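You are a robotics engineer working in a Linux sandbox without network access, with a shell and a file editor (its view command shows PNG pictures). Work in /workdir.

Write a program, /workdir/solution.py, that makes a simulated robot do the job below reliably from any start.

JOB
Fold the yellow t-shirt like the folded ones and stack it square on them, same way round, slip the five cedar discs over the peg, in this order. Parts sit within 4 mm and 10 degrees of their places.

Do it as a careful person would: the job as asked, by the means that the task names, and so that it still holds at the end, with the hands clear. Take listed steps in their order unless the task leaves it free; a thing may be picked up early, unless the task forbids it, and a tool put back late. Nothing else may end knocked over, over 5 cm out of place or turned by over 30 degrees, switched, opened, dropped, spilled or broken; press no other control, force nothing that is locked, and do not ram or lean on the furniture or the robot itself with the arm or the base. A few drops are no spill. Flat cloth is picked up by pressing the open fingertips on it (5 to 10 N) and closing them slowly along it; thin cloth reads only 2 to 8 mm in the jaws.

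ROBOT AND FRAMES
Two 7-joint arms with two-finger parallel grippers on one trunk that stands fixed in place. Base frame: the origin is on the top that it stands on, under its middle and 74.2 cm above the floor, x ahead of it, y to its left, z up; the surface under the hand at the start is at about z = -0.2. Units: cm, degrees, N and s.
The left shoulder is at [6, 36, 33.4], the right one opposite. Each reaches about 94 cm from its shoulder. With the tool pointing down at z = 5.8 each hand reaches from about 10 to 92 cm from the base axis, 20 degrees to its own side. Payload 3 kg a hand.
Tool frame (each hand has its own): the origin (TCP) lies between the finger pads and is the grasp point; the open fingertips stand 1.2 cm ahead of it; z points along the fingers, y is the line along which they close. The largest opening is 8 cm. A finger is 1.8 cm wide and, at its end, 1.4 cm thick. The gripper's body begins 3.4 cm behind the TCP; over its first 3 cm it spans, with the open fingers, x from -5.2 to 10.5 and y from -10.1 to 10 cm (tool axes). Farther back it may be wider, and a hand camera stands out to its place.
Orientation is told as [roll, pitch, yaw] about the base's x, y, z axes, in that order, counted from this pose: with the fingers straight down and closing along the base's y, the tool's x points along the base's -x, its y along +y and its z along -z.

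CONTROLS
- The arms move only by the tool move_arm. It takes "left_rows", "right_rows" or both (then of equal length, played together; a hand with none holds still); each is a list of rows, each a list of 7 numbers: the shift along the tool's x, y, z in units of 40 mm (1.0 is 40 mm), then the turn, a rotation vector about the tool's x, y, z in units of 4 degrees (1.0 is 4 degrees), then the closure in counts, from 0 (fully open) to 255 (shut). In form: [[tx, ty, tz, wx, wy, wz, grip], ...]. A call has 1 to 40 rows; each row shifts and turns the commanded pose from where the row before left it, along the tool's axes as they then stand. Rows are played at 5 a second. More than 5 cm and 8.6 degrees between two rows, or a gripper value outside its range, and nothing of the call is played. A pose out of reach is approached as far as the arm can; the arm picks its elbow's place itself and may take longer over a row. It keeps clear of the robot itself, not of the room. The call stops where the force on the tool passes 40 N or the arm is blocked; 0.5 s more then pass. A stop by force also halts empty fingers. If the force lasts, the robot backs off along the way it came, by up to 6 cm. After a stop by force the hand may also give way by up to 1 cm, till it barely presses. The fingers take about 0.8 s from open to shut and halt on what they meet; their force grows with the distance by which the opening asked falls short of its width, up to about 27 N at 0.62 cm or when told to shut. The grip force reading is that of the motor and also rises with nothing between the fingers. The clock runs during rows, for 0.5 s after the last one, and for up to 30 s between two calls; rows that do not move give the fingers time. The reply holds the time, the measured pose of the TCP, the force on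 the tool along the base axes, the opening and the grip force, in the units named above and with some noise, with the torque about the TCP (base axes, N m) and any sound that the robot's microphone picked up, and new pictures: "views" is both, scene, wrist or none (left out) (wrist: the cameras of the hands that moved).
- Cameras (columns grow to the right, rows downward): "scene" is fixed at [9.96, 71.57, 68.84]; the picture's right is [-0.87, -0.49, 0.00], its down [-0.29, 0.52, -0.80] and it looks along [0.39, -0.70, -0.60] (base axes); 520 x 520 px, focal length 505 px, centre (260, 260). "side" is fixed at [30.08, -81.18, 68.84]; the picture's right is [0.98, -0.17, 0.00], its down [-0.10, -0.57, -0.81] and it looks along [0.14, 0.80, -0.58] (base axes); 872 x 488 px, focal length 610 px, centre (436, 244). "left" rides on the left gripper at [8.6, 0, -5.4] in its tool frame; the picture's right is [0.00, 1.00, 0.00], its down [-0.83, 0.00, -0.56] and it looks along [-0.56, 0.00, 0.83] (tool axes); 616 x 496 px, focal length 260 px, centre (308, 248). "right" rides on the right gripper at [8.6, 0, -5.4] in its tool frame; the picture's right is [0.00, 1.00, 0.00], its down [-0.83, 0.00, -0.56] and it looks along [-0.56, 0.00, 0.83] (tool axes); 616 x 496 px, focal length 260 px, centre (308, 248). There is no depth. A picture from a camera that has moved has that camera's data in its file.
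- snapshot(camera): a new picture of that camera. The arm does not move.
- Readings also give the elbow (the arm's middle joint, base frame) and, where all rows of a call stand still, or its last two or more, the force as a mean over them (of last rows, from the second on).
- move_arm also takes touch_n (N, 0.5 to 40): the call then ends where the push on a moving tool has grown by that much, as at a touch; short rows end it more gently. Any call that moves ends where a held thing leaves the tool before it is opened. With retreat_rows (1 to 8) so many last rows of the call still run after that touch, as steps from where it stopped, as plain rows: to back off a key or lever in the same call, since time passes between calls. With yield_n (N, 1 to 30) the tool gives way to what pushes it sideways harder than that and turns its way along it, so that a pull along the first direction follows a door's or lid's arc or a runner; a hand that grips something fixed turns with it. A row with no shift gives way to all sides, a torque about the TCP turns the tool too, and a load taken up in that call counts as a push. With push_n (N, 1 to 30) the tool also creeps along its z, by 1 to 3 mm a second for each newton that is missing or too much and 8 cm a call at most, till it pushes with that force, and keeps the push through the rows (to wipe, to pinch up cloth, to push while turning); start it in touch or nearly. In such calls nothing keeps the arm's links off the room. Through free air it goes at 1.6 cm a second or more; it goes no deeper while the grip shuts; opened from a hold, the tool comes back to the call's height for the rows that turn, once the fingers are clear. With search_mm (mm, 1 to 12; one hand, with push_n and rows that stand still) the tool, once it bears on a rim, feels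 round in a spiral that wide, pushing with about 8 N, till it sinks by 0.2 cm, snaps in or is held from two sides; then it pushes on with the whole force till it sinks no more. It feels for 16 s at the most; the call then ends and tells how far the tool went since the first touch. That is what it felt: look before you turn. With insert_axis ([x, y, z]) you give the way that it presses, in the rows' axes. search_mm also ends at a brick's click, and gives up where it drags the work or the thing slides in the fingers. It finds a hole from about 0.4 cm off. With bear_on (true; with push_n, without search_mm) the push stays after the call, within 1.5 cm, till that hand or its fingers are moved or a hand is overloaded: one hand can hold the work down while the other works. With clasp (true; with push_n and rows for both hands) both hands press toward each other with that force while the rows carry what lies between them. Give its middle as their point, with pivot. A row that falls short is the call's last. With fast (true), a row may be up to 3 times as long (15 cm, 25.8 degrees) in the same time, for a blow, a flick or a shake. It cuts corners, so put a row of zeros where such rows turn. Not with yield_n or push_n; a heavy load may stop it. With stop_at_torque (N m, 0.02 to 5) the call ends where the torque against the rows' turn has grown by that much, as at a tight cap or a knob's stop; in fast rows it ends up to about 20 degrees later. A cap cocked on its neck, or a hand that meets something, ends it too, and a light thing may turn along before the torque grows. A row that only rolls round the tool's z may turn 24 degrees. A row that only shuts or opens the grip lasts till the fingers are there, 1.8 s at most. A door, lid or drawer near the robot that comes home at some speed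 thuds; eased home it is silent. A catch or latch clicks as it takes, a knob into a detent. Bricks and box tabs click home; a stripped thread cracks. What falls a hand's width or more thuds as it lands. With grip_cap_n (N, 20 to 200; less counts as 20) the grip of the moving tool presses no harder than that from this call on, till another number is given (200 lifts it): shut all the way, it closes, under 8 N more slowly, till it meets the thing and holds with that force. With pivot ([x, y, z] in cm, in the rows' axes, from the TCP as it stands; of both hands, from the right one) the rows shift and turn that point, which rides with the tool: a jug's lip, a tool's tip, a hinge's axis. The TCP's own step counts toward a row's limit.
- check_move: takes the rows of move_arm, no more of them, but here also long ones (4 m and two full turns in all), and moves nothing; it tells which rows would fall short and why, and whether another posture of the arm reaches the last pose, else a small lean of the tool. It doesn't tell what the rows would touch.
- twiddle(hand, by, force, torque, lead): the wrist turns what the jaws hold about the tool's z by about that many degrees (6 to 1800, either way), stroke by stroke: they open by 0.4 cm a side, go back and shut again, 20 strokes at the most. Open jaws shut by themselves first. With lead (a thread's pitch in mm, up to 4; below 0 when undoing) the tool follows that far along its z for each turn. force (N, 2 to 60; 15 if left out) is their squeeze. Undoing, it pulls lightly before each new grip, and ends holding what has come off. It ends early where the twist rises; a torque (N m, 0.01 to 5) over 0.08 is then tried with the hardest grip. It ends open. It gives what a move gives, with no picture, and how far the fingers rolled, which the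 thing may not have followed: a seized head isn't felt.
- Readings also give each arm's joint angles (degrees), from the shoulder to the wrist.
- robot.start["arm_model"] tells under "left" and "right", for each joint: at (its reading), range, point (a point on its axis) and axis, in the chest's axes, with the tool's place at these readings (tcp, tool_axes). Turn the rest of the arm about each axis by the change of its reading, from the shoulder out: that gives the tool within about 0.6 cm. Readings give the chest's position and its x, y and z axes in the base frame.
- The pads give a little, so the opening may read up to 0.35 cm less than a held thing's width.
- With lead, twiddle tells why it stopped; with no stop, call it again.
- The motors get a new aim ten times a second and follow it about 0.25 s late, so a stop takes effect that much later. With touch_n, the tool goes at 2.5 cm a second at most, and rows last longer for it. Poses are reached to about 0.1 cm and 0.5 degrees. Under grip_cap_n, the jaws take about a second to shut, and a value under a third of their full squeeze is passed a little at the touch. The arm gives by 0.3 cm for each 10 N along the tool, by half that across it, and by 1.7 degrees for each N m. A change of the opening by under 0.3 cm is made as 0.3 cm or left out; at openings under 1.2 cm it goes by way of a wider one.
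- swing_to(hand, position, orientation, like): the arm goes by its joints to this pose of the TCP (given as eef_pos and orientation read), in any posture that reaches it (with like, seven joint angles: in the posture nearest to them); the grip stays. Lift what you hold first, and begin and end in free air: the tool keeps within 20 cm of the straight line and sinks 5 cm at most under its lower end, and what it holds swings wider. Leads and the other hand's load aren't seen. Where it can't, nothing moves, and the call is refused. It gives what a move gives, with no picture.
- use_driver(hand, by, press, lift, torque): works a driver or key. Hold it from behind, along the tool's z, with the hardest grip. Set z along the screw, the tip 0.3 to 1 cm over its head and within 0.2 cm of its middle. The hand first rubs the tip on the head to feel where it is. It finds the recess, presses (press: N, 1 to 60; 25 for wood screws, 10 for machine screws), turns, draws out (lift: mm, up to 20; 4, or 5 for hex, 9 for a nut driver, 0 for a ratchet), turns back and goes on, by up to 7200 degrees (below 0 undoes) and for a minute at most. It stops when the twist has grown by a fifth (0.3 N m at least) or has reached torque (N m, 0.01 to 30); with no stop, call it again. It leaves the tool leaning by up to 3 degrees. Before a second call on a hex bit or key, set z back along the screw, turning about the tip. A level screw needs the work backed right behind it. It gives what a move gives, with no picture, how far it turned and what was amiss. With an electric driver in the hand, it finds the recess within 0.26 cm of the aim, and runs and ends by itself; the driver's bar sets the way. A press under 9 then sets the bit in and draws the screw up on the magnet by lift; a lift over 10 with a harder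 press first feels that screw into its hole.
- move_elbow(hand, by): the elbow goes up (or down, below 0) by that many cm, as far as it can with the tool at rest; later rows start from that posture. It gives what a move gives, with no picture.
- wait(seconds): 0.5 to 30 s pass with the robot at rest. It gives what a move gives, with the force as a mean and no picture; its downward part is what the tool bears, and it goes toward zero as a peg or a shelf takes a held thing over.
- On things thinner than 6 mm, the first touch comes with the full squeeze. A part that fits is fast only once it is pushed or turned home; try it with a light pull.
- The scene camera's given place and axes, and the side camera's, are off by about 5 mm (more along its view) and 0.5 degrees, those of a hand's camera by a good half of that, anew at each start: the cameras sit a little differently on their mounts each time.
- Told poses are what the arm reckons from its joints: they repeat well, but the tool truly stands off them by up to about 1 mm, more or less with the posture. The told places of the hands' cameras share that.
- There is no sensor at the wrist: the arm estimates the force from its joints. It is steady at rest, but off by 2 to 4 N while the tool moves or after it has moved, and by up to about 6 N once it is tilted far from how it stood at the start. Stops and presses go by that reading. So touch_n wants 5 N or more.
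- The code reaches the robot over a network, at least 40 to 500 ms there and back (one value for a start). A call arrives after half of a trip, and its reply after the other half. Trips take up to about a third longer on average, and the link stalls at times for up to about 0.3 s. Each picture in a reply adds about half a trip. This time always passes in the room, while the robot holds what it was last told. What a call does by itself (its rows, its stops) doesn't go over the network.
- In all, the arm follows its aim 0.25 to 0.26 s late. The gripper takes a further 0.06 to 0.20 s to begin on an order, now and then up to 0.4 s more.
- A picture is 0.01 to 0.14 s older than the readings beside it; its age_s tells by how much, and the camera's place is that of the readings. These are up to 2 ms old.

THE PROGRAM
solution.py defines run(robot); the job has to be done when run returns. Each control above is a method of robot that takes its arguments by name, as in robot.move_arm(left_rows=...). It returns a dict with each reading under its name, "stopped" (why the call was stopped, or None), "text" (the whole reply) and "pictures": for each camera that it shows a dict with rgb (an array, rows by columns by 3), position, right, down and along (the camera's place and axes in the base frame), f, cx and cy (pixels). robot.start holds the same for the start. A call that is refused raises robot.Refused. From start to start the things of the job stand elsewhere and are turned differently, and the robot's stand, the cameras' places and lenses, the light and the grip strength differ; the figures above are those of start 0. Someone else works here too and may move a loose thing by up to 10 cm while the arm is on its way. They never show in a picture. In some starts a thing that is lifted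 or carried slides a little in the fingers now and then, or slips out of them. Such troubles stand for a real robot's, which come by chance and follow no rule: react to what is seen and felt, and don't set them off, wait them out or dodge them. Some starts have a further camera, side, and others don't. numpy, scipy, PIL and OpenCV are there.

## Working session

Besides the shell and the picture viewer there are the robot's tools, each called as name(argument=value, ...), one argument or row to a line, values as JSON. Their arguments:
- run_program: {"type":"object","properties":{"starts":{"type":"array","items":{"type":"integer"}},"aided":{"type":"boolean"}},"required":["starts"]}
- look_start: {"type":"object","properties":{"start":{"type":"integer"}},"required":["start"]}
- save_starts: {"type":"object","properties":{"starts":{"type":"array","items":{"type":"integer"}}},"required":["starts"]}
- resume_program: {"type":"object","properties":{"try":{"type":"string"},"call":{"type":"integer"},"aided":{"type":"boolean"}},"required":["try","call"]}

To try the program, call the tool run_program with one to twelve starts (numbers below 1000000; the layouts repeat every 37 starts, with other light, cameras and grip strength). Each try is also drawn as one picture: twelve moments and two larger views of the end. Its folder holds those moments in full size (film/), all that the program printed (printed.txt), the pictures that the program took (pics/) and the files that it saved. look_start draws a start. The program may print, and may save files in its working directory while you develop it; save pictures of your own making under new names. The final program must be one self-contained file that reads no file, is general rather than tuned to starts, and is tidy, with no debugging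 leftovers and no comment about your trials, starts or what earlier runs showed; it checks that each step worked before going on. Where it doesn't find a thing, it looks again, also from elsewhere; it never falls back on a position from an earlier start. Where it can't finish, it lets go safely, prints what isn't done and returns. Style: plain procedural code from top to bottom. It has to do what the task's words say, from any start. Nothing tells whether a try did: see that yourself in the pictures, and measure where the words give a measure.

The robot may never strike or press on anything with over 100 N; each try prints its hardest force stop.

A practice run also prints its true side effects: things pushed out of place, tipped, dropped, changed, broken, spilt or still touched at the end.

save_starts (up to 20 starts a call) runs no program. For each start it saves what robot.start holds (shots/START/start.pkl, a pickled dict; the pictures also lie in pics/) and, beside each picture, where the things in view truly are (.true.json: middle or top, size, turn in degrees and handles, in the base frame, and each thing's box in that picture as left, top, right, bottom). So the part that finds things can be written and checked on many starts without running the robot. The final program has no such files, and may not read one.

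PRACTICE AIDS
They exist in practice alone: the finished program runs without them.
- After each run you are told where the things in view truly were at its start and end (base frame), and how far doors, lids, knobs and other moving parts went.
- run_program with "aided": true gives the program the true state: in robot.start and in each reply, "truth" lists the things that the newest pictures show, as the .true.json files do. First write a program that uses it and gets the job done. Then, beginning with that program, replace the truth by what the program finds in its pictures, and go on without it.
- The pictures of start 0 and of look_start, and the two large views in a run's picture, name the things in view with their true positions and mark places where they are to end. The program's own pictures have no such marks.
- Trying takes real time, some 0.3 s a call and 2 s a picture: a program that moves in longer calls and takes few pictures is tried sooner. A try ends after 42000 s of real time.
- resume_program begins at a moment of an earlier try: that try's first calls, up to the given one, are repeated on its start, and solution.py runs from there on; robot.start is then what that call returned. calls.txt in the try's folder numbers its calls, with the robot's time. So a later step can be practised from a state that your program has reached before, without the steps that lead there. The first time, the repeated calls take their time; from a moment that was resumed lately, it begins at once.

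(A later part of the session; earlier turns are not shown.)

```bash
cd /workdir; ls runs | grep 022; wc -l src/*.py; for s in 407 413 416 421; do echo "=== $s"; cut -c1-220 runs/022_start$s/log.txt | head -120; done
```

```text
022_start407
022_start413
022_start416
022_start421
022_start424
022_start432
022_start436
022_start439
  289 src/1_base.py
  274 src/2_vision.py
   89 src/3_model.py
  189 src/4_plan.py
  193 src/5_shirt.py
  219 src/6_discs.py
   13 src/7_run.py
 1266 total
=== 407
[  4.4    6]    find_peg [36.63, 20.13, 9.6]
[  4.4    6] look o01 area 310 whole (0.21, 9.5)
[ 14.5   13]    touch True z 0.75 [43.08, -4.06] [0.5, 1.4, 1.1] 3.02
[ 21.1   20] survey True z -0.46 [55.5, 21.4] 6.0 [22.5, 19.1] work [56.7, -21.3] 6.0 {'centre': [55.0, 21.5, 3.4], 'yaw': 97.0} [-0.5, 9.1]
[ 24.1   22] look o02 area 317 whole (0.21, 10.0)
[ 34.2  124]    pinch True [('right', 0.3, 32.8, 1.4)]
[ 46.0  326]    trail_out None
[ 48.1  329] look o03 area 570 whole (0.38, 5.8)
[ 48.1  331]    tips cost -12 lay 0 run 32/29
[ 63.9  509]    pinch True [('left', 0.34, 31.6, 1.4), ('right', 0.33, 11.0, 1.3)]
[ 71.0  633]    stretched to 49.2 of 52.5 [[2.2, -3.0, -0.7], [-2.2, 4.1, 0.2]]
[ 80.3  718] look o04 area 1032 whole (0.68, 3.8)
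[ 80.3  720]    diagonal cost 100 lay 0 run 32/29
[ 96.2  889]    pinch True [('left', 0.24, 27.8, 1.5), ('right', 0.31, 32.8, 1.5)]
[102.7 1005]    stretched to 52.3 of 52.4 [[0.8, -0.6, 0.4], [-1.3, 3.8, 0.3]]
[125.2 1124] look o05 area 1013 whole (0.67, 2.6)
[125.2 1125]    edge cost 45 lay 0 run 41/38
[142.8 1255]    pinch True [('left', 0.28, 36.9, 1.4), ('right', 0.2, 23.9, 1.5)]
[150.1 1327]    stretched to 39.4 of 39.6 [[0.5, -3.0, -1.2], [0.6, 3.5, -0.8]]
[171.4 1399] look o06 area 1176 whole (0.77, 3.2)
[171.4 1401]    crease cost 0 lay 0 run 37/34
[182.5 1436]    pinch True [('left', 0.23, 36.8, 1.5), ('right', 0.33, 37.0, 1.5)]
[188.2 1485]    stretched to 38.7 of 38.5 [[0.3, 0.4, -0.5], [-1.8, 2.0, 0.6]]
[198.2 1542] look o07 area 1141 whole (0.75, 3.0)
[206.9 1576]    pinch True [('left', 0.24, 33.4, 1.5), ('right', 0.31, 27.2, 1.5)]
[216.7 1688]    fold_second_side 192.24227877311014
[223.5 1695] look o08 area 789 whole (0.53, 4.4)
[228.4 1699]    remark: ['left hand short: row 12 (row 12: the arm would meet the other arm; short by 3.0 cm and 4.0 degrees)'] [7.0, 7.0] [[37, 8, 8, 127, -17, 40, 41]]
[230.7 1701]    remark: ['left hand short: row 1 (row 1: the arm would meet the other arm; short by 3.1 cm and 4.0 degrees)'] [7.0, 7.0] [[37, 8, 8, 127, -17, 40, 41]]
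[232.9 1703]    remark: ['left hand short: row 1 (row 1: the arm would meet the other arm; short by 3.1 cm and 4.0 degrees)'] [7.0, 7.0] [[37, 8, 8, 127, -17, 40, 41]]
[232.9 1703]    GO FAILED {'left': ([46.9, -23.0, 14.5, 12.2, -19.5, -4.2], [46.6, -3.1, 22.6, -16.9, -11.3, -2.4], 9.8, [15.2, 27.5, 63.5]), 'right': ([69.4, -18.2, 14.5, 192.2, 19.5, 4.2], [69.3, -18.1, 14.5, 192.3, 19
[232.9 1703]    pinch False [('left', 7.0, 0.1, 23.0), ('right', 7.0, 0.1, 15.0)]
[236.4 1706]    give_up_hold False
[236.4 1706]    stack_on_pile False
[246.5 1716] look o09 area 792 whole (0.53, 4.4)
[246.5 1718]    edge cost 52 lay 0 run 41/38
[268.3 1994]    pinch True [('left', 0.39, 34.5, 1.5), ('right', 0.75, 4.6, 1.6)]
[273.1 2068]    stretched to 39.7 of 39.8 [[0.3, 0.8, -1.5], [0.1, 2.9, -0.3]]
[295.2 2194] look o10 area 847 whole (0.56, 3.5)
[295.2 2196]    edge cost 46 lay 0 run 41/38
[311.2 2332]    pinch True [('left', 0.35, 12.2, 1.5), ('right', 0.31, 29.0, 1.5)]
[317.7 2378]    stretched to 39.4 of 39.4 [[1.9, -2.3, -0.2], [-2.0, 3.5, -1.1]]
[327.8 2430] look o11 area 1162 whole (0.75, 3.1)
[327.8 2432]    crease cost 0 lay 0 run 36/33
[339.4 2483]    pinch True [('left', 0.26, 26.4, 1.4), ('right', 0.29, 34.1, 1.5)]
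[344.4 2547]    stretched to 38.9 of 38.9 [[2.2, 0.2, -1.3], [-0.8, 1.6, -0.3]]
[352.8 2633]    remark: ['right hand short: row 1 (row 1: joint 1, 4 at its end (1 is at the shoulder); short by 2.0 cm and 0.0 degrees)'] [7.95, 8.0] [[-163, 17, 159, 174, 50, 7, -143]]
[355.0 2636]    remark: ['right hand short: row 1 (row 1: joint 1, 4 at its end (1 is at the shoulder); short by 2.0 cm and 1.0 degrees)'] [7.95, 8.0] [[-164, 17, 159, 174, 49, 7, -142]]
[357.3 2638]    remark: ['right hand short: row 1 (row 1: joint 1, 4 at its end (1 is at the shoulder); short by 1.9 cm and 1.0 degrees)'] [7.95, 8.0] [[-163, 17, 159, 174, 49, 7, -142]]
[357.3 2638]    GO FAILED {'left': ([46.0, 26.0, 34.0, -60.0, 0.0, 0.0], [39.2, 0.0, 16.7, -90.0, -17.8, 10.2], 16.3, [11.3, 27.3, 64.4]), 'right': ([30.0, -66.0, 34.0, 30.0, 0.0, 0.0], [39.2, -40.7, 14.8, 89.9, -18.1, -
[361.8 2642]    remark: ['right hand short: row 1 (row 1: joint 1, 4 at its end (1 is at the shoulder); short by 1.6 cm and 0.0 degrees)'] [7.95, 8.0] [[-164, 17, 160, 174, 48, 8, -141]]
[364.0 2644]    remark: ['right hand short: row 1 (row 1: joint 1, 4 at its end (1 is at the shoulder); short by 1.5 cm and 0.0 degrees)'] [7.95, 8.0] [[-165, 17, 160, 174, 47, 8, -140]]
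[366.3 2646]    remark: ['right hand short: row 1 (row 1: joint 1, 4 at its end (1 is at the shoulder); short by 1.4 cm and 0.0 degrees)'] [7.95, 8.0] [[-165, 18, 160, 174, 46, 8, -140]]
[366.3 2646]    GO FAILED {'right': ([39.2, -40.7, 16.5, 89.9, -18.1, -10.2], [39.4, -40.7, 15.1, 89.9, -18.1, -10.2], -3.0, [4.7, -39.3, 65.9])}
[375.3 2654] look o12 area 921 whole (0.61, 3.8)
[375.3 2654]    fold_second_side None
[377.0 2657] look o13 area 921 whole (0.61, 3.8)
[377.0 2658]    crease cost 0 lay 0 run 36/33
[387.1 2727]    pinch True [('left', 0.37, 29.5, 1.5), ('right', 0.29, 31.0, 1.5)]
[393.9 2826]    stretched to 38.6 of 38.6 [[0.5, -1.3, -0.5], [-1.8, 0.8, -0.4]]
[402.6 2903] look o14 area 1013 whole (0.66, 2.9)
[402.6 2903]    fold_second_side None
[404.4 2905] look o15 area 1012 whole (0.66, 2.9)
[404.4 2907]    crease cost 0 lay 0 run 36/33
[414.5 2966]    pinch True [('left', 0.21, 23.0, 1.5), ('right', 0.21, 25.9, 1.5)]
[419.2 3016]    stretched to 38.9 of 38.8 [[0.6, 1.0, 0.4], [0.2, 1.0, 0.4]]
[429.8 3094]    remark: ['right hand short: row 2 (row 2: joint 5, 6 at its end (1 is at the shoulder); short by 2.7 cm and 7.0 degrees)'] [8.0, 8.0] [[-20, 2, 8, 136, -162, -33, 77]]
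[432.1 3096]    remark: ['right hand short: row 1 (row 1: joint 5, 6 at its end (1 is at the shoulder); short by 2.6 cm and 7.0 degrees)'] [8.0, 8.0] [[-19, 2, 8, 136, -162, -33, 78]]
[434.4 3098]    remark: ['right hand short: row 1 (row 1: joint 5, 6 at its end (1 is at the shoulder); short by 2.5 cm and 6.0 degrees)'] [8.0, 8.0] [[-19, 2, 8, 136, -162, -33, 79]]
[434.4 3098]    GO FAILED {'left': ([46.0, 26.0, 34.0, -60.0, 0.0, 0.0], [40.7, 5.9, 20.4, -83.4, -14.0, 7.4], 16.3, [10.6, 34.9, 65.7]), 'right': ([62.3, -20.7, 41.1, 6.0, 24.1, 2.5], [42.8, -37.3, 20.4, 76.0, -12.0, -7
[443.4 3106] look o16 area 1205 whole (0.79, 3.2)
[443.4 3106]    fold_second_side None
[445.1 3108] look o17 area 1205 whole (0.79, 3.2)
[445.1 3110]    crease cost 1 lay 0 run 36/33
[455.3 3162]    pinch True [('left', 0.21, 37.1, 1.4), ('right', 0.32, 36.9, 1.5)]
[460.3 3220]    stretched to 38.9 of 38.9 [[-0.6, -0.3, -0.7], [-0.1, 1.6, 0.5]]
[469.3 3284] look o18 area 1108 whole (0.72, 3.1)
[478.5 3323]    pinch True [('left', 0.26, 35.3, 1.5), ('right', 0.3, 28.6, 1.5)]
[486.6 3414]    fold_second_side 191.53746295695623
[492.0 3420] look o19 area 752 whole (0.5, 4.6)
[496.1 3423]    remark: ['left hand short: row 13 (row 13: the arm would meet the other arm; short by 9.0 cm and 13.0 degrees)'] [7.0, 7.0] [[47, 12, 0, 123, -18, 39, 47]]
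[498.6 3425]    remark: ['left hand short: row 2 (row 2: the arm would meet the other arm; short by 9.0 cm and 13.0 degrees)'] [7.0, 7.0] [[47, 12, 0, 123, -18, 39, 46]]
[501.1 3427]    remark: ['left hand short: row 2 (row 2: the arm would meet the other arm; short by 9.1 cm and 13.0 degrees)'] [7.0, 7.0] [[47, 12, 0, 123, -18, 39, 46]]
[501.1 3427]    GO FAILED {'left': ([47.6, -22.5, 14.5, 10.5, -19.7, -3.7], [47.1, -5.6, 21.4, -14.1, -12.6, -2.3], 10.1, [16.0, 25.2, 62.6]), 'right': ([70.4, -18.3, 14.5, 190.5, 19.7, 3.7], [70.4, -18.3, 14.6, 190.7, 1
[501.1 3427]    pinch False [('left', 7.0, 0.2, 21.8), ('right', 7.0, 0.0, 15.0)]
[503.9 3429]    give_up_hold False
[503.9 3429]    stack_on_pile False
[512.5 3436] look o20 area 751 whole (0.5, 4.6)
[512.5 3438]    tips cost -7 lay 0 run 32/29
[523.7 3492]    pinch True [('left', 0.33, 27.1, 1.5), ('right', 0.4, 29.2, 1.5)]
[530.9 3566]    stretched to 51.8 of 52.4 [[3.8, -2.9, -2.7], [-3.4, 4.7, -0.7]]
=== 413
[  4.2    6]    find_peg [22.2, 1.34, 9.6]
[  4.2    6] look o01 area 313 whole (0.22, 9.7)
[ 13.9   13]    touch True z 0.83 [38.01, -25.01] [-1.5, 0.8, 0.8] 3.02
[ 20.2   19] survey True z -0.37 [40.8, -0.6] -3.5 [21.9, 18.4] work [34.5, -42.4] -4.5 {'centre': [40.7, 0.0, 3.5], 'yaw': 87.0} [-0.4, 9.2]
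[ 22.7   22] look o02 area 316 whole (0.22, 10.1)
[ 32.9  113]    pinch True [('right', 0.42, 28.4, 1.7)]
[ 43.8  321]    trail_out None
[ 45.7  326] look o03 area 553 whole (0.38, 4.7)
[ 45.7  327]    tips cost -11 lay 0 run 32/29
[ 58.0  434]    pinch True [('left', 0.32, 36.4, 1.5), ('right', 0.44, 36.1, 1.5)]
[ 65.8  581]    stretched to 50.8 of 52.6 [[1.0, -1.7, 0.9], [-1.7, 2.0, -1.5]]
[ 74.9  690] look o04 area 981 whole (0.65, 3.5)
[ 74.9  691]    tips cost -11 lay 0 run 32/29
[ 89.2  852]    pinch True [('left', 0.3, 35.8, 1.6), ('right', 0.27, 25.1, 1.3)]
[ 96.3  989]    stretched to 51.7 of 52.4 [[1.9, -2.3, 0.4], [-1.7, 3.9, -1.2]]
[115.8 1135] look o05 area 1028 whole (0.68, 2.3)
[115.8 1136]    diagonal cost 91 lay 0 run 32/29
[126.6 1194]    pinch True [('left', 0.32, 35.6, 1.6), ('right', 0.34, 35.9, 1.5)]
[133.8 1294]    stretched to 52.0 of 52.3 [[0.7, -2.2, -1.1], [-2.3, 4.0, -0.8]]
[143.3 1371] look o06 area 907 whole (0.6, 2.9)
[143.3 1372]    edge cost 45 lay 0 run 41/38
[161.6 1483]    pinch True [('left', 0.59, 3.8, 1.3), ('right', 0.3, 35.9, 1.5)]
[165.0 1524]    remark: ['left hand short: row 7 (row 7: the arm would meet the other arm; short by 1.4 cm and 2.0 degrees)', 'right hand short: row 7 (row 7: the arm would meet the other arm; short by 2.3 cm and 2.0 deg
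[165.0 1524]    GO FAILED {'left': ([9.6, -22.7, 41.7, -90.0, 18.0, 20.0], [16.9, -17.9, 24.0, -66.1, 2.6, 12.5], 0.2, [25.2, 29.9, 59.1]), 'right': ([9.6, -56.8, 41.7, 90.0, -0.0, -10.0], [30.7, -48.0, 23.9, 114.3, 2.9,
[180.2 1689]    trail_out None
[180.2 1689]    give_up_hold False
[193.7 1702] look o07 area 624 whole (0.42, 5.8)
[193.7 1703]    tips cost -12 lay 0 run 32/29
[211.4 1926]    pinch False [('left', 0.0, 7.9, 1.6), ('right', 0.36, 36.1, 1.5)]
[215.1 1980]    give_up_hold False
[217.7 1984] look o08 area 631 whole (0.42, 5.7)
[217.7 1985]    tips cost -12 lay 0 run 32/29
[234.7 2156]    pinch True [('left', 0.21, 35.9, 1.6), ('right', 0.55, 5.0, 1.4)]
[242.5 2265]    stretched to 52.1 of 52.5 [[-0.4, -2.6, 0.2], [-2.1, 3.2, -0.6]]
[252.3 2335] look o09 area 801 whole (0.53, 3.3)
[263.6 2366]    pinch True [('right', 0.34, 36.1, 1.4)]
[277.4 2467]    trail_out None
[284.4 2474] look o10 area 610 whole (0.41, 4.8)
[284.4 2475]    tips cost -9 lay 0 run 32/29
[295.8 2554]    remark: ['stopped in row 5 (right hand): the force on the tool passed its limit at 47 N (the readings are from after the stop)'] [1.52, 1.52] []
[302.1 2689]    pinch True [('left', 0.25, 7.9, 1.8), ('right', 0.32, 35.8, 1.4)]
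[309.7 2796]    stretched to 52.4 of 52.4 [[1.7, -4.2, 0.7], [-2.1, 2.5, -0.8]]
[320.5 2872] look o11 area 818 whole (0.54, 3.1)
[320.5 2873]    diagonal cost 90 lay 0 run 32/29
[333.5 2965]    pinch True [('left', 0.27, 29.2, 1.4), ('right', 0.3, 35.5, 1.5)]
[334.6 2980]    remark: ['stopped in row 1 (right hand): the force on the tool passed its limit at 51 N (the readings are from after the stop)'] [0.27, 0.3] []
[334.6 2980]    GO FAILED {'left': ([52.8, -19.7, 32.3, -90.0, 0.0, 10.0], [20.2, -17.2, 1.1, -77.3, -0.0, 0.1], 6.6, [28.0, 18.2, 49.7]), 'right': ([52.8, -64.8, 32.3, 90.0, -0.0, -10.0], [30.4, -62.3, 1.1, 102.7, 2.0, 
[337.3 3019]    give_up_hold False
[340.9 3023] look o12 area 825 whole (0.55, 3.0)
[340.9 3024]    diagonal cost 90 lay 0 run 32/29
[351.9 3081]    pinch True [('left', 0.29, 28.0, 1.4), ('right', 0.3, 35.9, 1.5)]
[358.8 3159]    stretched to 52.4 of 52.5 [[0.5, -1.9, 1.0], [-1.3, 1.3, -0.7]]
[372.9 3242] look o13 area 953 whole (0.63, 2.6)
[372.9 3244]    sleeves cost 135 lay 0 run 32/29
[383.9 3292]    pinch True [('left', 0.3, 36.1, 1.7), ('right', 0.27, 36.1, 1.7)]
[390.0 3366]    stretched to 47.4 of 52.1 [[0.8, -3.7, 1.0], [-2.5, 3.1, -1.4]]
=== 416
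[  3.6    5]    find_peg [20.62, -0.53, 9.6]
[  6.5    8] look o01 area 303 whole (0.21, 9.8)
[ 14.1   14]    touch True z 0.94 [39.15, -26.98] [0.8, 0.9, -1.2] 3.04
[ 20.0   20] survey True z -0.27 [39.1, -2.8] -5.5 [21.8, 18.3] work [31.8, -44.2] -6.5 {'centre': [39.0, -2.6, 3.6], 'yaw': 85.0} [-0.3, 9.3]
[ 24.9   25] look o02 area 344 whole (0.21, 10.1)
[ 36.7  185]    remark: ['stopped in row 8 (right hand): the force on the tool passed its limit at 49 N (the readings are from after the stop)'] [8.0, 0.28] []
[ 36.7  185]    pinch True [('right', 0.28, 39.5, 1.6)]
[ 47.9  377]    trail_out None
[ 53.4  383] look o03 area 557 whole (0.39, 5.3)
[ 53.4  384]    tips cost -8 lay 0 run 32/29
[ 64.2  451]    pinch True [('left', 0.31, 38.6, 1.5), ('right', 0.34, 38.8, 1.6)]
[ 71.1  573]    stretched to 49.8 of 52.3 [[1.6, -2.1, -0.8], [1.2, 1.8, -0.5]]
[ 85.9  677] look o04 area 1085 whole (0.74, 2.5)
[ 85.9  678]    diagonal cost 93 lay 2 run 32/29
[ 98.2  786]    pinch True [('left', 0.31, 39.0, 1.6), ('right', 0.25, 38.4, 1.5)]
[104.1  880]    stretched to 52.5 of 52.6 [[2.3, -2.6, -0.3], [0.4, 0.7, -3.0]]
[113.7  968] look o05 area 942 whole (0.64, 2.6)
[113.7  969]    edge cost 46 lay 0 run 40/37
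[121.9 1023]    remark: ['stopped in row 4 (right hand): the force on the tool passed its limit at 54 N (the readings are from after the stop)'] [2.26, 2.29] []
[128.1 1133]    pinch True [('left', 0.37, 13.2, 1.6), ('right', 0.4, 5.7, 1.5)]
[133.4 1202]    stretched to 39.5 of 39.7 [[1.9, -4.0, 0.4], [-0.3, 3.2, -1.0]]
[143.5 1282] look o06 area 1171 whole (0.8, 2.9)
[143.5 1284]    edge cost 49 lay 0 run 40/37
[159.0 1379]    pinch True [('left', 0.22, 38.9, 1.5), ('right', 0.31, 39.3, 1.5)]
[161.9 1410]    remark: ['stopped in row 1 (right hand): the force on the tool passed its limit at 49 N (the readings are from after the stop)'] [0.22, 0.31] []
[161.9 1410]    GO FAILED {'left': ([13.0, -18.0, 41.2, -100.0, 1.7, 9.8], [40.9, -20.5, 1.2, -96.9, 0.0, 0.3], 4.0, [37.1, 25.9, 32.6]), 'right': ([7.0, -51.6, 41.2, 80.0, 14.3, -22.8], [36.6, -55.5, 1.3, 82.9, -1.1, -1
[165.5 1433]    give_up_hold False
[175.4 1441] look o07 area 1164 whole (0.78, 3.0)
[175.4 1443]    edge cost 93 lay 0 run 40/37
[186.1 1488]    pinch True [('left', 0.28, 39.1, 1.5), ('right', 0.31, 38.6, 1.5)]
[195.2 1590]    stretched to 39.1 of 39.3 [[1.8, -4.9, -0.3], [3.3, 2.4, -1.1]]
[205.2 1680] look o08 area 1312 whole (0.89, 2.5)
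[205.2 1682]    crease cost 45 lay 41 run 33/33
[216.0 1752]    remark: ['stopped in row 5 (right hand): the force on the tool passed its limit at 46 N (the readings are from after the stop)'] [1.55, 1.52] []
[217.8 1784]    pinch True [('left', 0.28, 39.1, 1.5), ('right', 0.19, 38.8, 1.6)]
[223.6 1868]    stretched to 39.0 of 39.0 [[0.6, -1.6, 0.1], [0.6, -0.2, -1.1]]
[233.8 1961] look o09 area 1043 whole (0.71, 2.9)
[233.8 1961]    fold_second_side None
[243.8 1970] look o10 area 1042 whole (0.71, 2.9)
[243.8 1971]    edge cost 54 lay 0 run 40/37
[255.9 2054]    pinch True [('left', 0.19, 35.5, 1.4), ('right', 0.19, 39.3, 1.7)]
[260.5 2122]    remark: ['left hand short: row 6 (row 6: the arm would meet the other arm; short by 3.4 cm and 2.0 degrees)'] [0.19, 0.19] [[1, 33, 76, 120, -30, 43, 0]]
[264.6 2170]    remark: ['left hand short: row 4 (row 4: the arm would meet the other arm; short by 4.4 cm and 3.0 degrees)'] [0.19, 0.19] [[54, 0, 25, 117, 25, 50, -24]]
[271.9 2275]    stretched to 37.6 of 39.6 [[1.6, -1.9, 0.3], [1.7, 1.6, -1.7]]
[285.4 2348] look o11 area 951 whole (0.65, 3.4)
[285.4 2349]    crease cost 41 lay 41 run 33/33
[295.9 2389]    pinch True [('left', 0.31, 39.5, 1.6), ('right', 0.25, 27.2, 1.7)]
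[300.9 2432]    stretched to 38.9 of 39.0 [[2.3, -1.4, -0.5], [1.0, 0.3, -2.3]]
[311.0 2508] look o12 area 829 whole (0.56, 3.9)
[311.0 2508]    fold_second_side None
[312.5 2510] look o13 area 830 whole (0.56, 3.9)
[312.5 2511]    edge cost 49 lay 0 run 41/38
[323.2 2580]    pinch True [('left', 0.34, 39.2, 1.3), ('right', 0.22, 39.1, 1.7)]
[330.1 2721]    stretched to 39.7 of 39.8 [[2.1, -1.6, -0.1], [2.2, -1.5, -1.9]]
[348.7 2829] look o14 area 962 whole (0.65, 3.3)
[348.7 2830]    edge cost 76 lay 0 run 40/37
[358.2 2884]    pinch False [('left', 0.22, 39.0, 1.6), ('right', 0.0, 24.8, 1.6)]
[361.7 2944]    give_up_hold False
[364.2 2949] look o15 area 948 whole (0.64, 3.0)
[364.2 2950]    tips cost -1 lay 0 run 32/29
[373.7 3002]    pinch True [('left', 0.34, 39.7, 1.5), ('right', 0.28, 39.0, 1.5)]
[378.9 3063]    stretched to 43.8 of 52.4 [[0.4, -4.8, -1.0], [0.9, 4.1, -0.4]]
=== 421
[  3.6    5]    find_peg [16.24, 14.27, 9.6]
[  3.6    5] look o01 area 311 whole (0.21, 9.9)
[ 10.9   11]    touch True z 1.01 [35.05, -3.84] [-0.5, -0.1, 3.4] 2.98
[ 15.9   17] survey True z -0.19 [32.6, 23.4] 31.5 [22.0, 18.4] work [51.5, -14.7] 30.5 {'centre': [32.2, 23.5, 3.7], 'yaw': 122.0} [-0.2, 9.4]
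[ 19.0   20] look o02 area 314 whole (0.21, 10.1)
[ 28.5  135]    pinch True [('right', 0.29, 20.2, 1.4)]
[ 38.2  309]    trail_out None
[ 40.0  312] look o03 area 545 whole (0.38, 5.0)
[ 40.0  313]    tips cost -14 lay 0 run 32/29
[ 49.7  389]    pinch True [('left', 0.34, 23.4, 1.6), ('right', 0.26, 23.1, 1.3)]
[ 55.4  490]    stretched to 48.2 of 52.6 [[1.2, -2.4, 0.7], [-0.6, 1.7, 0.3]]
[ 63.8  575] look o04 area 1011 whole (0.69, 2.4)
[ 63.8  577]    diagonal cost 91 lay 0 run 32/29
[ 79.4  739]    pinch True [('left', 0.67, 4.7, 1.4), ('right', 0.34, 23.0, 1.5)]
[ 85.1  841]    stretched to 52.3 of 52.4 [[2.5, -1.9, -0.9], [-0.8, 1.3, 0.2]]
[ 97.6  947] look o05 area 943 whole (0.66, 3.1)
[ 97.6  949]    edge cost 47 lay 0 run 40/37
[107.2 1034]    pinch True [('left', 0.22, 22.8, 1.6), ('right', 0.35, 23.0, 1.4)]
[112.6 1105]    stretched to 39.5 of 39.6 [[0.5, -2.8, -0.4], [-1.5, 2.1, 0.4]]
[121.1 1173] look o06 area 1210 whole (0.82, 2.4)
[121.1 1175]    crease cost 0 lay 0 run 36/33
[130.3 1215]    pinch True [('left', 0.22, 18.7, 1.6), ('right', 0.32, 22.5, 1.7)]
[135.5 1270]    stretched to 39.0 of 39.0 [[0.0, -0.7, -1.3], [-1.0, 1.1, 2.2]]
[151.0 1336] look o07 area 1108 whole (0.75, 2.5)
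[157.9 1377]    pinch True [('left', 0.34, 21.0, 1.6), ('right', 0.19, 23.0, 1.5)]
[164.3 1433]    fold_second_side 39.648557795235305
[177.1 1444] look o08 area 700 whole (0.49, 3.4)
[192.7 1609]    pinch True [('left', 0.78, 22.3, 1.9), ('right', 0.66, 3.4, 1.6)]
[199.4 1764]    remark: ["left hand short: row 1 (row 1: the arm would meet the robot's body; short by 2.6 cm and 0.0 degrees)"] [0.74, 0.61] [[-11, -94, 18, 174, 45, 108, -62]]
[201.0 1802]    remark: ["left hand short: row 1 (row 1: the arm would meet the robot's body; short by 2.6 cm and 0.0 degrees)"] [0.74, 0.61] [[-11, -94, 18, 174, 45, 108, -62]]
[202.6 1836]    remark: ["left hand short: row 1 (row 1: the arm would meet the robot's body; short by 2.6 cm and 0.0 degrees)"] [0.74, 0.61] [[-11, -94, 18, 174, 45, 108, -62]]
[202.6 1836]    GO FAILED {'left': ([36.0, 32.3, 7.4, -59.0, 5.1, 26.4], [18.5, 21.5, 33.7, -59.0, 5.4, 26.3], 1.9, [-25.0, 27.4, 39.2]), 'right': ([41.8, 22.8, 7.4, 121.0, 25.7, -7.9], [24.1, 12.2, 30.9, 120.8, 10.2, -1
[208.1 1920]    remark: ['right hand short: row 2 (row 2: the arm would meet the other arm; short by 3.8 cm and 4.0 degrees)'] [8.0, 0.61] [[-2, -13, 58, 124, 32, 58, -74]]
[210.3 1946]    remark: ['right hand short: row 2 (row 2: the arm would meet the other arm; short by 3.6 cm and 3.0 degrees)'] [8.0, 0.61] [[18, -9, 39, 125, 26, 55, -70]]
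[214.5 2000]    remark: ['right hand short: row 2 (row 2: the arm would meet the other arm; short by 3.7 cm and 3.0 degrees)'] [8.0, 0.61] [[136, -25, -71, 126, -13, 52, -42]]
[214.5 2000]    GO FAILED {'right': ([51.5, 12.3, 52.8, 90.0, -0.0, -10.0], [30.3, 12.3, 35.9, 113.7, 7.7, -15.3], 3.2, [19.2, -37.8, 63.2])}
[220.0 2089]    trail_out None
[220.0 2089]    give_up_hold False
[220.0 2089]    stack_on_pile False
[226.7 2095] look o09 area 437 whole (0.31, 6.0)
[226.7 2097]    tips cost -2 lay 0 run 32/29
[235.4 2156]    pinch True [('left', 0.35, 22.8, 1.6), ('right', 0.43, 23.5, 1.3)]
[241.8 2255]    stretched to 40.0 of 52.3 [[2.1, -1.7, -0.1], [-1.6, 3.2, -0.4]]
[256.4 2372] look o10 area 674 whole (0.46, 4.4)
[256.4 2373]    tips cost 2 lay 0 run 32/29
[271.7 2459]    pinch True [('left', 0.66, 2.6, 1.5), ('right', 0.35, 20.9, 1.5)]
[280.8 2577]    stretched to 49.4 of 52.3 [[2.1, -2.3, -0.7], [-0.3, 2.5, 1.4]]
[294.5 2677] look o11 area 978 whole (0.67, 3.4)
[294.5 2679]    edge cost 60 lay 0 run 40/37
[304.2 2749]    pinch True [('left', 0.22, 23.5, 1.6), ('right', 0.19, 20.6, 1.5)]
[309.8 2819]    stretched to 39.2 of 39.3 [[1.6, 0.3, 0.1], [-2.8, 2.6, 0.3]]
[334.8 2927] look o12 area 1140 whole (0.78, 3.4)
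[334.8 2929]    crease cost 0 lay 0 run 36/33
[343.4 2980]    pinch True [('left', 0.26, 16.1, 1.6), ('right', 0.24, 23.3, 1.5)]
[347.9 3033]    stretched to 39.0 of 39.0 [[0.1, 1.1, -0.3], [0.9, 1.2, -0.6]]
[357.0 3108] look o13 area 1064 whole (0.73, 3.3)
[357.0 3108]    fold_second_side None
[358.7 3110] look o14 area 1062 whole (0.73, 3.3)
[358.7 3112]    crease cost 0 lay 0 run 36/33
[367.3 3163]    pinch True [('left', 0.37, 22.9, 1.6), ('right', 0.22, 22.0, 1.5)]
[373.2 3229]    stretched to 39.1 of 39.1 [[0.4, 1.2, 0.1], [-0.1, 0.8, -0.1]]
[382.1 3283] look o15 area 1037 whole (0.71, 3.8)
[391.9 3344]    pinch True [('left', 0.32, 23.3, 1.6), ('right', 0.24, 19.6, 1.5)]
[399.8 3427]    fold_second_side 52.27352974627456
[405.8 3433] look o16 area 665 whole (0.47, 4.0)
[422.1 3624]    pinch True [('left', 0.78, 2.4, 1.7), ('right', 1.01, 21.3, 2.3)]
[427.8 3712]    remark: ['left hand short: row 19 (row 19: joint 2, 4 at its end (1 is at the shoulder); short by 3.7 cm and 5.0 degrees)'] [0.4, 0.86] [[-102, 99, 136, 174, -31, 80, 9]]
[430.1 3746]    remark: ['left hand short: row 1 (row 1: joint 2, 4 at its end (1 is at the shoulder); short by 3.6 cm and 5.0 degrees)'] [0.4, 0.86] [[-102, 99, 136, 174, -31, 81, 9]]
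[431.7 3770]    remark: ['left hand short: row 1 (row 1: joint 2, 4 at its end (1 is at the shoulder); short by 3.6 cm and 5.0 degrees)'] [0.4, 0.86] [[-102, 99, 137, 174, -31, 81, 10]]
[431.7 3770]    GO FAILED {'left': ([18.3, 21.8, 33.9, -60.0, 5.6, 26.3], [20.7, 19.2, 33.9, -64.6, 6.5, 25.0], -6.0, [4.9, 68.6, 34.5]), 'right': ([23.9, 12.2, 33.9, 120.0, 10.0, -17.3], [23.9, 12.1, 33.9, 120.1, 10.2, 
[447.9 3992]    trail_out None
[447.9 3992]    give_up_hold False
[447.9 3992]    stack_on_pile False
[455.9 4002] look o17 area 310 whole (0.21, 7.9)
[469.6 4142]    pinch True [('right', 0.74, 3.8, 1.6)]
[478.8 4250]    trail_out None
[480.6 4255] look o18 area 560 whole (0.39, 5.5)
[480.6 4256]    tips cost -3 lay 0 run 32/29
[489.5 4302]    remark: ['stopped in row 6 (right hand): the held thing left the tool'] [0.94, 0.85] []
[495.5 4395]    pinch True [('left', 0.64, 11.1, 1.5), ('right', 0.48, 18.0, 2.0)]
[502.8 4486]    stretched to 42.8 of 52.5 [[2.9, -0.4, -0.5], [-1.2, 1.6, 1.5]]
```

```bash
cd /workdir; cat src/5_shirt.py
```

```text
# ---------------------------------------------------------------- handling the shirt

def has_cloth(hand):
    return world["gap"][hand] == 0 and reading(hand, "finger_gap") > 0.08


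def pinch(stop, opening=3.0):
    """Press the open fingertips on the cloth and close them slowly. True if every hand has cloth."""
    above = {hand: raised(q, 13) for hand, q in stop.items()}
    if len(stop) == 2:
        line = stop["left"][:2] - stop["right"][:2]
        wide = {"left": above["left"] + np.r_[np.clip(40 - length(line), 0, 12) * unit(heading(line)), 0, 0, 0, 0], "right": above["right"]}
        if not (travel({"left": (2 * pose("left") + wide["left"]) / 3, "right": above["right"]}, wide, gap=opening)
                and go({hand: raised(q, 7) for hand, q in stop.items()}, stop, speed=16)):
            return False
    else:
        if not (travel(above, gap=opening) and go({hand: raised(q, 4) for hand, q in stop.items()})):
            return False
        go(stop, speed=2.5, touch_n=9)
    closing = np.linspace(opening, 0, int(opening / 0.75) + 1)
    grip(stop, [opening] * 2 + list(closing) + [0], push_n=6.5)
    if min(reading(hand, "finger_force") for hand in stop) < 15:
        grip(stop, [0] * 3)
    return all(map(has_cloth, stop))


def carry(*stops, **options):
    return go(*stops, **options) and all(map(has_cloth, stops[0]))


def trail_out(hand):
    """Let the shirt hang from one hand, then trail it out along the table."""
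    stops = plan_trail(hand)
    other = HANDS[hand == "left"]
    if length(pose(other)[:3] - rest_pose(other)[:3]) > 2:
        look_from({other: rest_pose(other)})
    if carry(*stops[:2], speed=30, turn=60) or has_cloth(hand):
        go(stops[2])
    let_go([hand], 3)


def give_up_hold():
    """After a hold went wrong, get the shirt back onto the table and the hands off it."""
    holding = [hand for hand in HANDS if has_cloth(hand)]
    high = holding and pose(holding[-1])[2] > world["table_z"] + 6
    keep = holding[-1:] if high else []
    others = [hand for hand in HANDS if hand not in keep and world["gap"][hand] < 8]
    if others:
        let_go(others, 4)
    if keep:
        trail_out(keep[0])
    return False


def lay_stops(frame, width, run, drop, rise=0.0):
    """The way down from a hanging hold: along a slope, so that the cloth is laid behind the hands."""
    return [lay_stop(frame, width, behind, rise + height, roll)[0]
            for behind, height, roll in [(run, drop + 4, 0), (3, LAY_Z + 3, ROLL), (0, LAY_Z, ROLL)]]


def lift_and_lay(hold):
    """Pinch two points, let the shirt hang taut between them, and lay it down as planned."""
    lay, spots = hold["lay"], hold["spots"]
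    frame, run, height = lay["frame"], lay["run"], lay["drop"] + 4
    width = length(spots[0] - spots[1]) - 1.5
    if hold["step"] != "tips":
        width = np.clip(width, lay["width"] - 6, lay["width"] - 1)
    if not (pinch(pair(*spots, PINCH_Z)[0])
            and carry(pair(*spots, 14)[0], lay_stop(frame, width, run, height)[0], speed=28, turn=55)):
        return give_up_hold()
    spread = np.r_[(lay["width"] + 2.5 - width) / 2 * frame[1], 0, 0, 0, 0]
    go({"left": pose("left") + spread, "right": pose("right") - spread}, speed=1.6, touch_n=5)
    width = length(pose("left")[:2] - pose("right")[:2]) - 0.8
    if not (all(map(has_cloth, HANDS)) and carry(*lay_stops(frame, width, run, lay["drop"]))):
        return give_up_hold()
    let_go(HANDS, 3)
    return True


def lift_by_a_tip(shirt, missed):
    """Pinch the sharpest corner of a heap, deeper after each miss, and trail the shirt out by it."""
    choices = []
    for blunt, point, inward in tips_of(shirt):
        for hand in HANDS:
            yaws = heading(inward) + np.array([0, 180, 30, -30, 60, -60])
            for lean in (0, 15, -15):
                poses = place(hand, point + missed * inward, world["table_z"] + PINCH_Z, yaws, -lean * unit(yaws))
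                costs = 100 * blunt + 3 * strain(leeway(hand, poses)) + np.arange(6) + abs(lean) / 10 + 20 * (hand == "left")
                choices.append((costs.min(), hand, poses[np.argmin(costs)]))
    if not choices:
        return False
    hand, q = min(choices, key=lambda choice: choice[0])[1:]
    if hand == "left":
        look_from({"right": rest_pose("right")})
    if not pinch({hand: q}, 3.4):
        return give_up_hold()
    trail_out(hand)
    return True


def fold_first_side():
    """Open the shirt out, hold by hold, until it lies face up with one side folded under. Gives its lie."""
    done, missed = [], 0
    while world["moves_left"] > 0:
        world["moves_left"] -= 1
        shirt = look_at_shirt()
        if shirt is None:
            return None
        error, lie = fit_shirt(shirt)
        hold = best_hold(shirt, lie, done[-3:-1]) if error < 0.75 else None
        if hold is None and done[-2:] != ["tips", "tips"]:
            hold = hold_by_tips(shirt)
        done.append(hold["step"] if hold else "trail")
        if hold is None:
            missed = 0 if lift_by_a_tip(shirt, missed) else missed + 1
        elif lift_and_lay(hold) and hold["step"] == "crease":
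            frame, side = hold["lay"]["frame"], hold["side"]
            turn = heading(frame[1]) - heading(hold["held"][0] - hold["held"][1])
            origin = out_of(frame_at(out_of(frame, (0, -1)), turn), -hold["held"].mean(0))
            return np.r_[origin, turn, 90 - 90 * side, abs(hold["held"][0, 0])]
    return None


def fold_second_side(lie):
    """Check the first fold, then lift the other side at its crease and lay it so that its flap goes under."""
    shirt = look_at_shirt()
    if shirt is None:
        return None
    side = -np.sign(unit(lie[3])[0])
    error, lie = refine(lie, shirt)
    if error > 0.9 or abs(past_crease(lie, crease_ends(-side))).max() > 2.5:
        return None
    spots = np.array([pinch_spot(shirt, lie, point, np.array([0, way]))[0] for point, way in zip(crease_ends(side), (1, -1))])
    spots = spots if left_first(*spots) else spots[::-1]
    inward = -side * unit(lie[2])
    frame = np.array([spots.mean(0) + 1.0 * inward, unit(heading(spots[0] - spots[1])), inward])
    width, strip = length(spots[0] - spots[1]) - 0.3, world["pile"]["size"][1]
    rising = [lay_stop(frame, width, behind, height)[0] for behind, height in [(1, 6), (strip / 2, strip - 3), (strip - 1, strip + 0.5)]]
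    if not (pinch(pair(*spots, PINCH_Z)[0]) and carry(*rising) and carry(*lay_stops(frame, width, strip - 2, strip - 4.5), speed=14)):
        give_up_hold()
        return None
    let_go(HANDS, 3)
    return lie[2]


def stack_on_pile(turn):
    """Check the strip, lift it across its middle, and lay it on the pile with the hem half underneath."""
    look_at_pile()
    shirt = look_at_shirt()
    if shirt is None:
        return False
    strip, size = box_of(shirt["outline"], turn)
    depth, width = world["pile"]["size"]
    if abs(size[0] - width) > 4 or abs(size[1] - SHIRT[:, 1].max()) > 4:
        return False
    spots = out_of(strip, cross_ends() - (0, SHIRT[:, 1].max() - size[1] / 2))
    pile = world["pile"]["frame"]
    frame = np.array([out_of(pile, (depth / 2 - WIDE_PINCH / 2, 0.3)), pile[2], -pile[1]])
    stops = lay_stops(frame, length(spots[0] - spots[1]) + 0.5, depth - 1.5, depth - 2, PILE_TOP)
    if not (pinch(pair(*spots, PINCH_Z + 0.2)[0], WIDE_PINCH)
            and carry(pair(*spots, depth + 12)[0], {hand: raised(q, 5) for hand, q in stops[0].items()}) and carry(*stops, speed=14)):
        return give_up_hold()
    # The rear fingers stroke the pinched loop over, so that it lies flat.
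    grip(HANDS, [2.5])
    stroked = {hand: pose(hand) + np.r_[4.5 * pile[1], 0.3, 0, 0, 0] for hand in HANDS}
    go(stroked, speed=8)
    go({hand: raised(pose(hand), 8) for hand in HANDS})
    return True


def fault_on_pile():
    """Look at the shirt on the pile. Gives it, and by how many cm it is worst out of square with the others."""
    shirt = find_shirt(over_pile(), PILE_TOP + 1.2)
    if shirt is None:
        return None, np.inf
    pile, size = world["pile"]["frame"], world["pile"]["size"] + 0.7
    outline = into(pile, shirt["outline"])
    edges = np.array([-outline.min(0), outline.max(0)]) - size / 2
    dot = np.inf if shirt["dot"] is None else abs(into(pile, shirt["dot"])[1])
    return shirt, max(abs(edges).max(), abs(edges.sum(0)).max(), dot)


def fold_shirt():
    """Fold the shirt and stack it, beginning again where a step went wrong. True if it lies on the pile."""
    while world["moves_left"] > 0:
        lie = fold_first_side()
        turn = None if lie is None else fold_second_side(lie)
        if turn is not None and stack_on_pile(turn):
            shirt, fault = fault_on_pile()
            return shirt is not None
    return False
```

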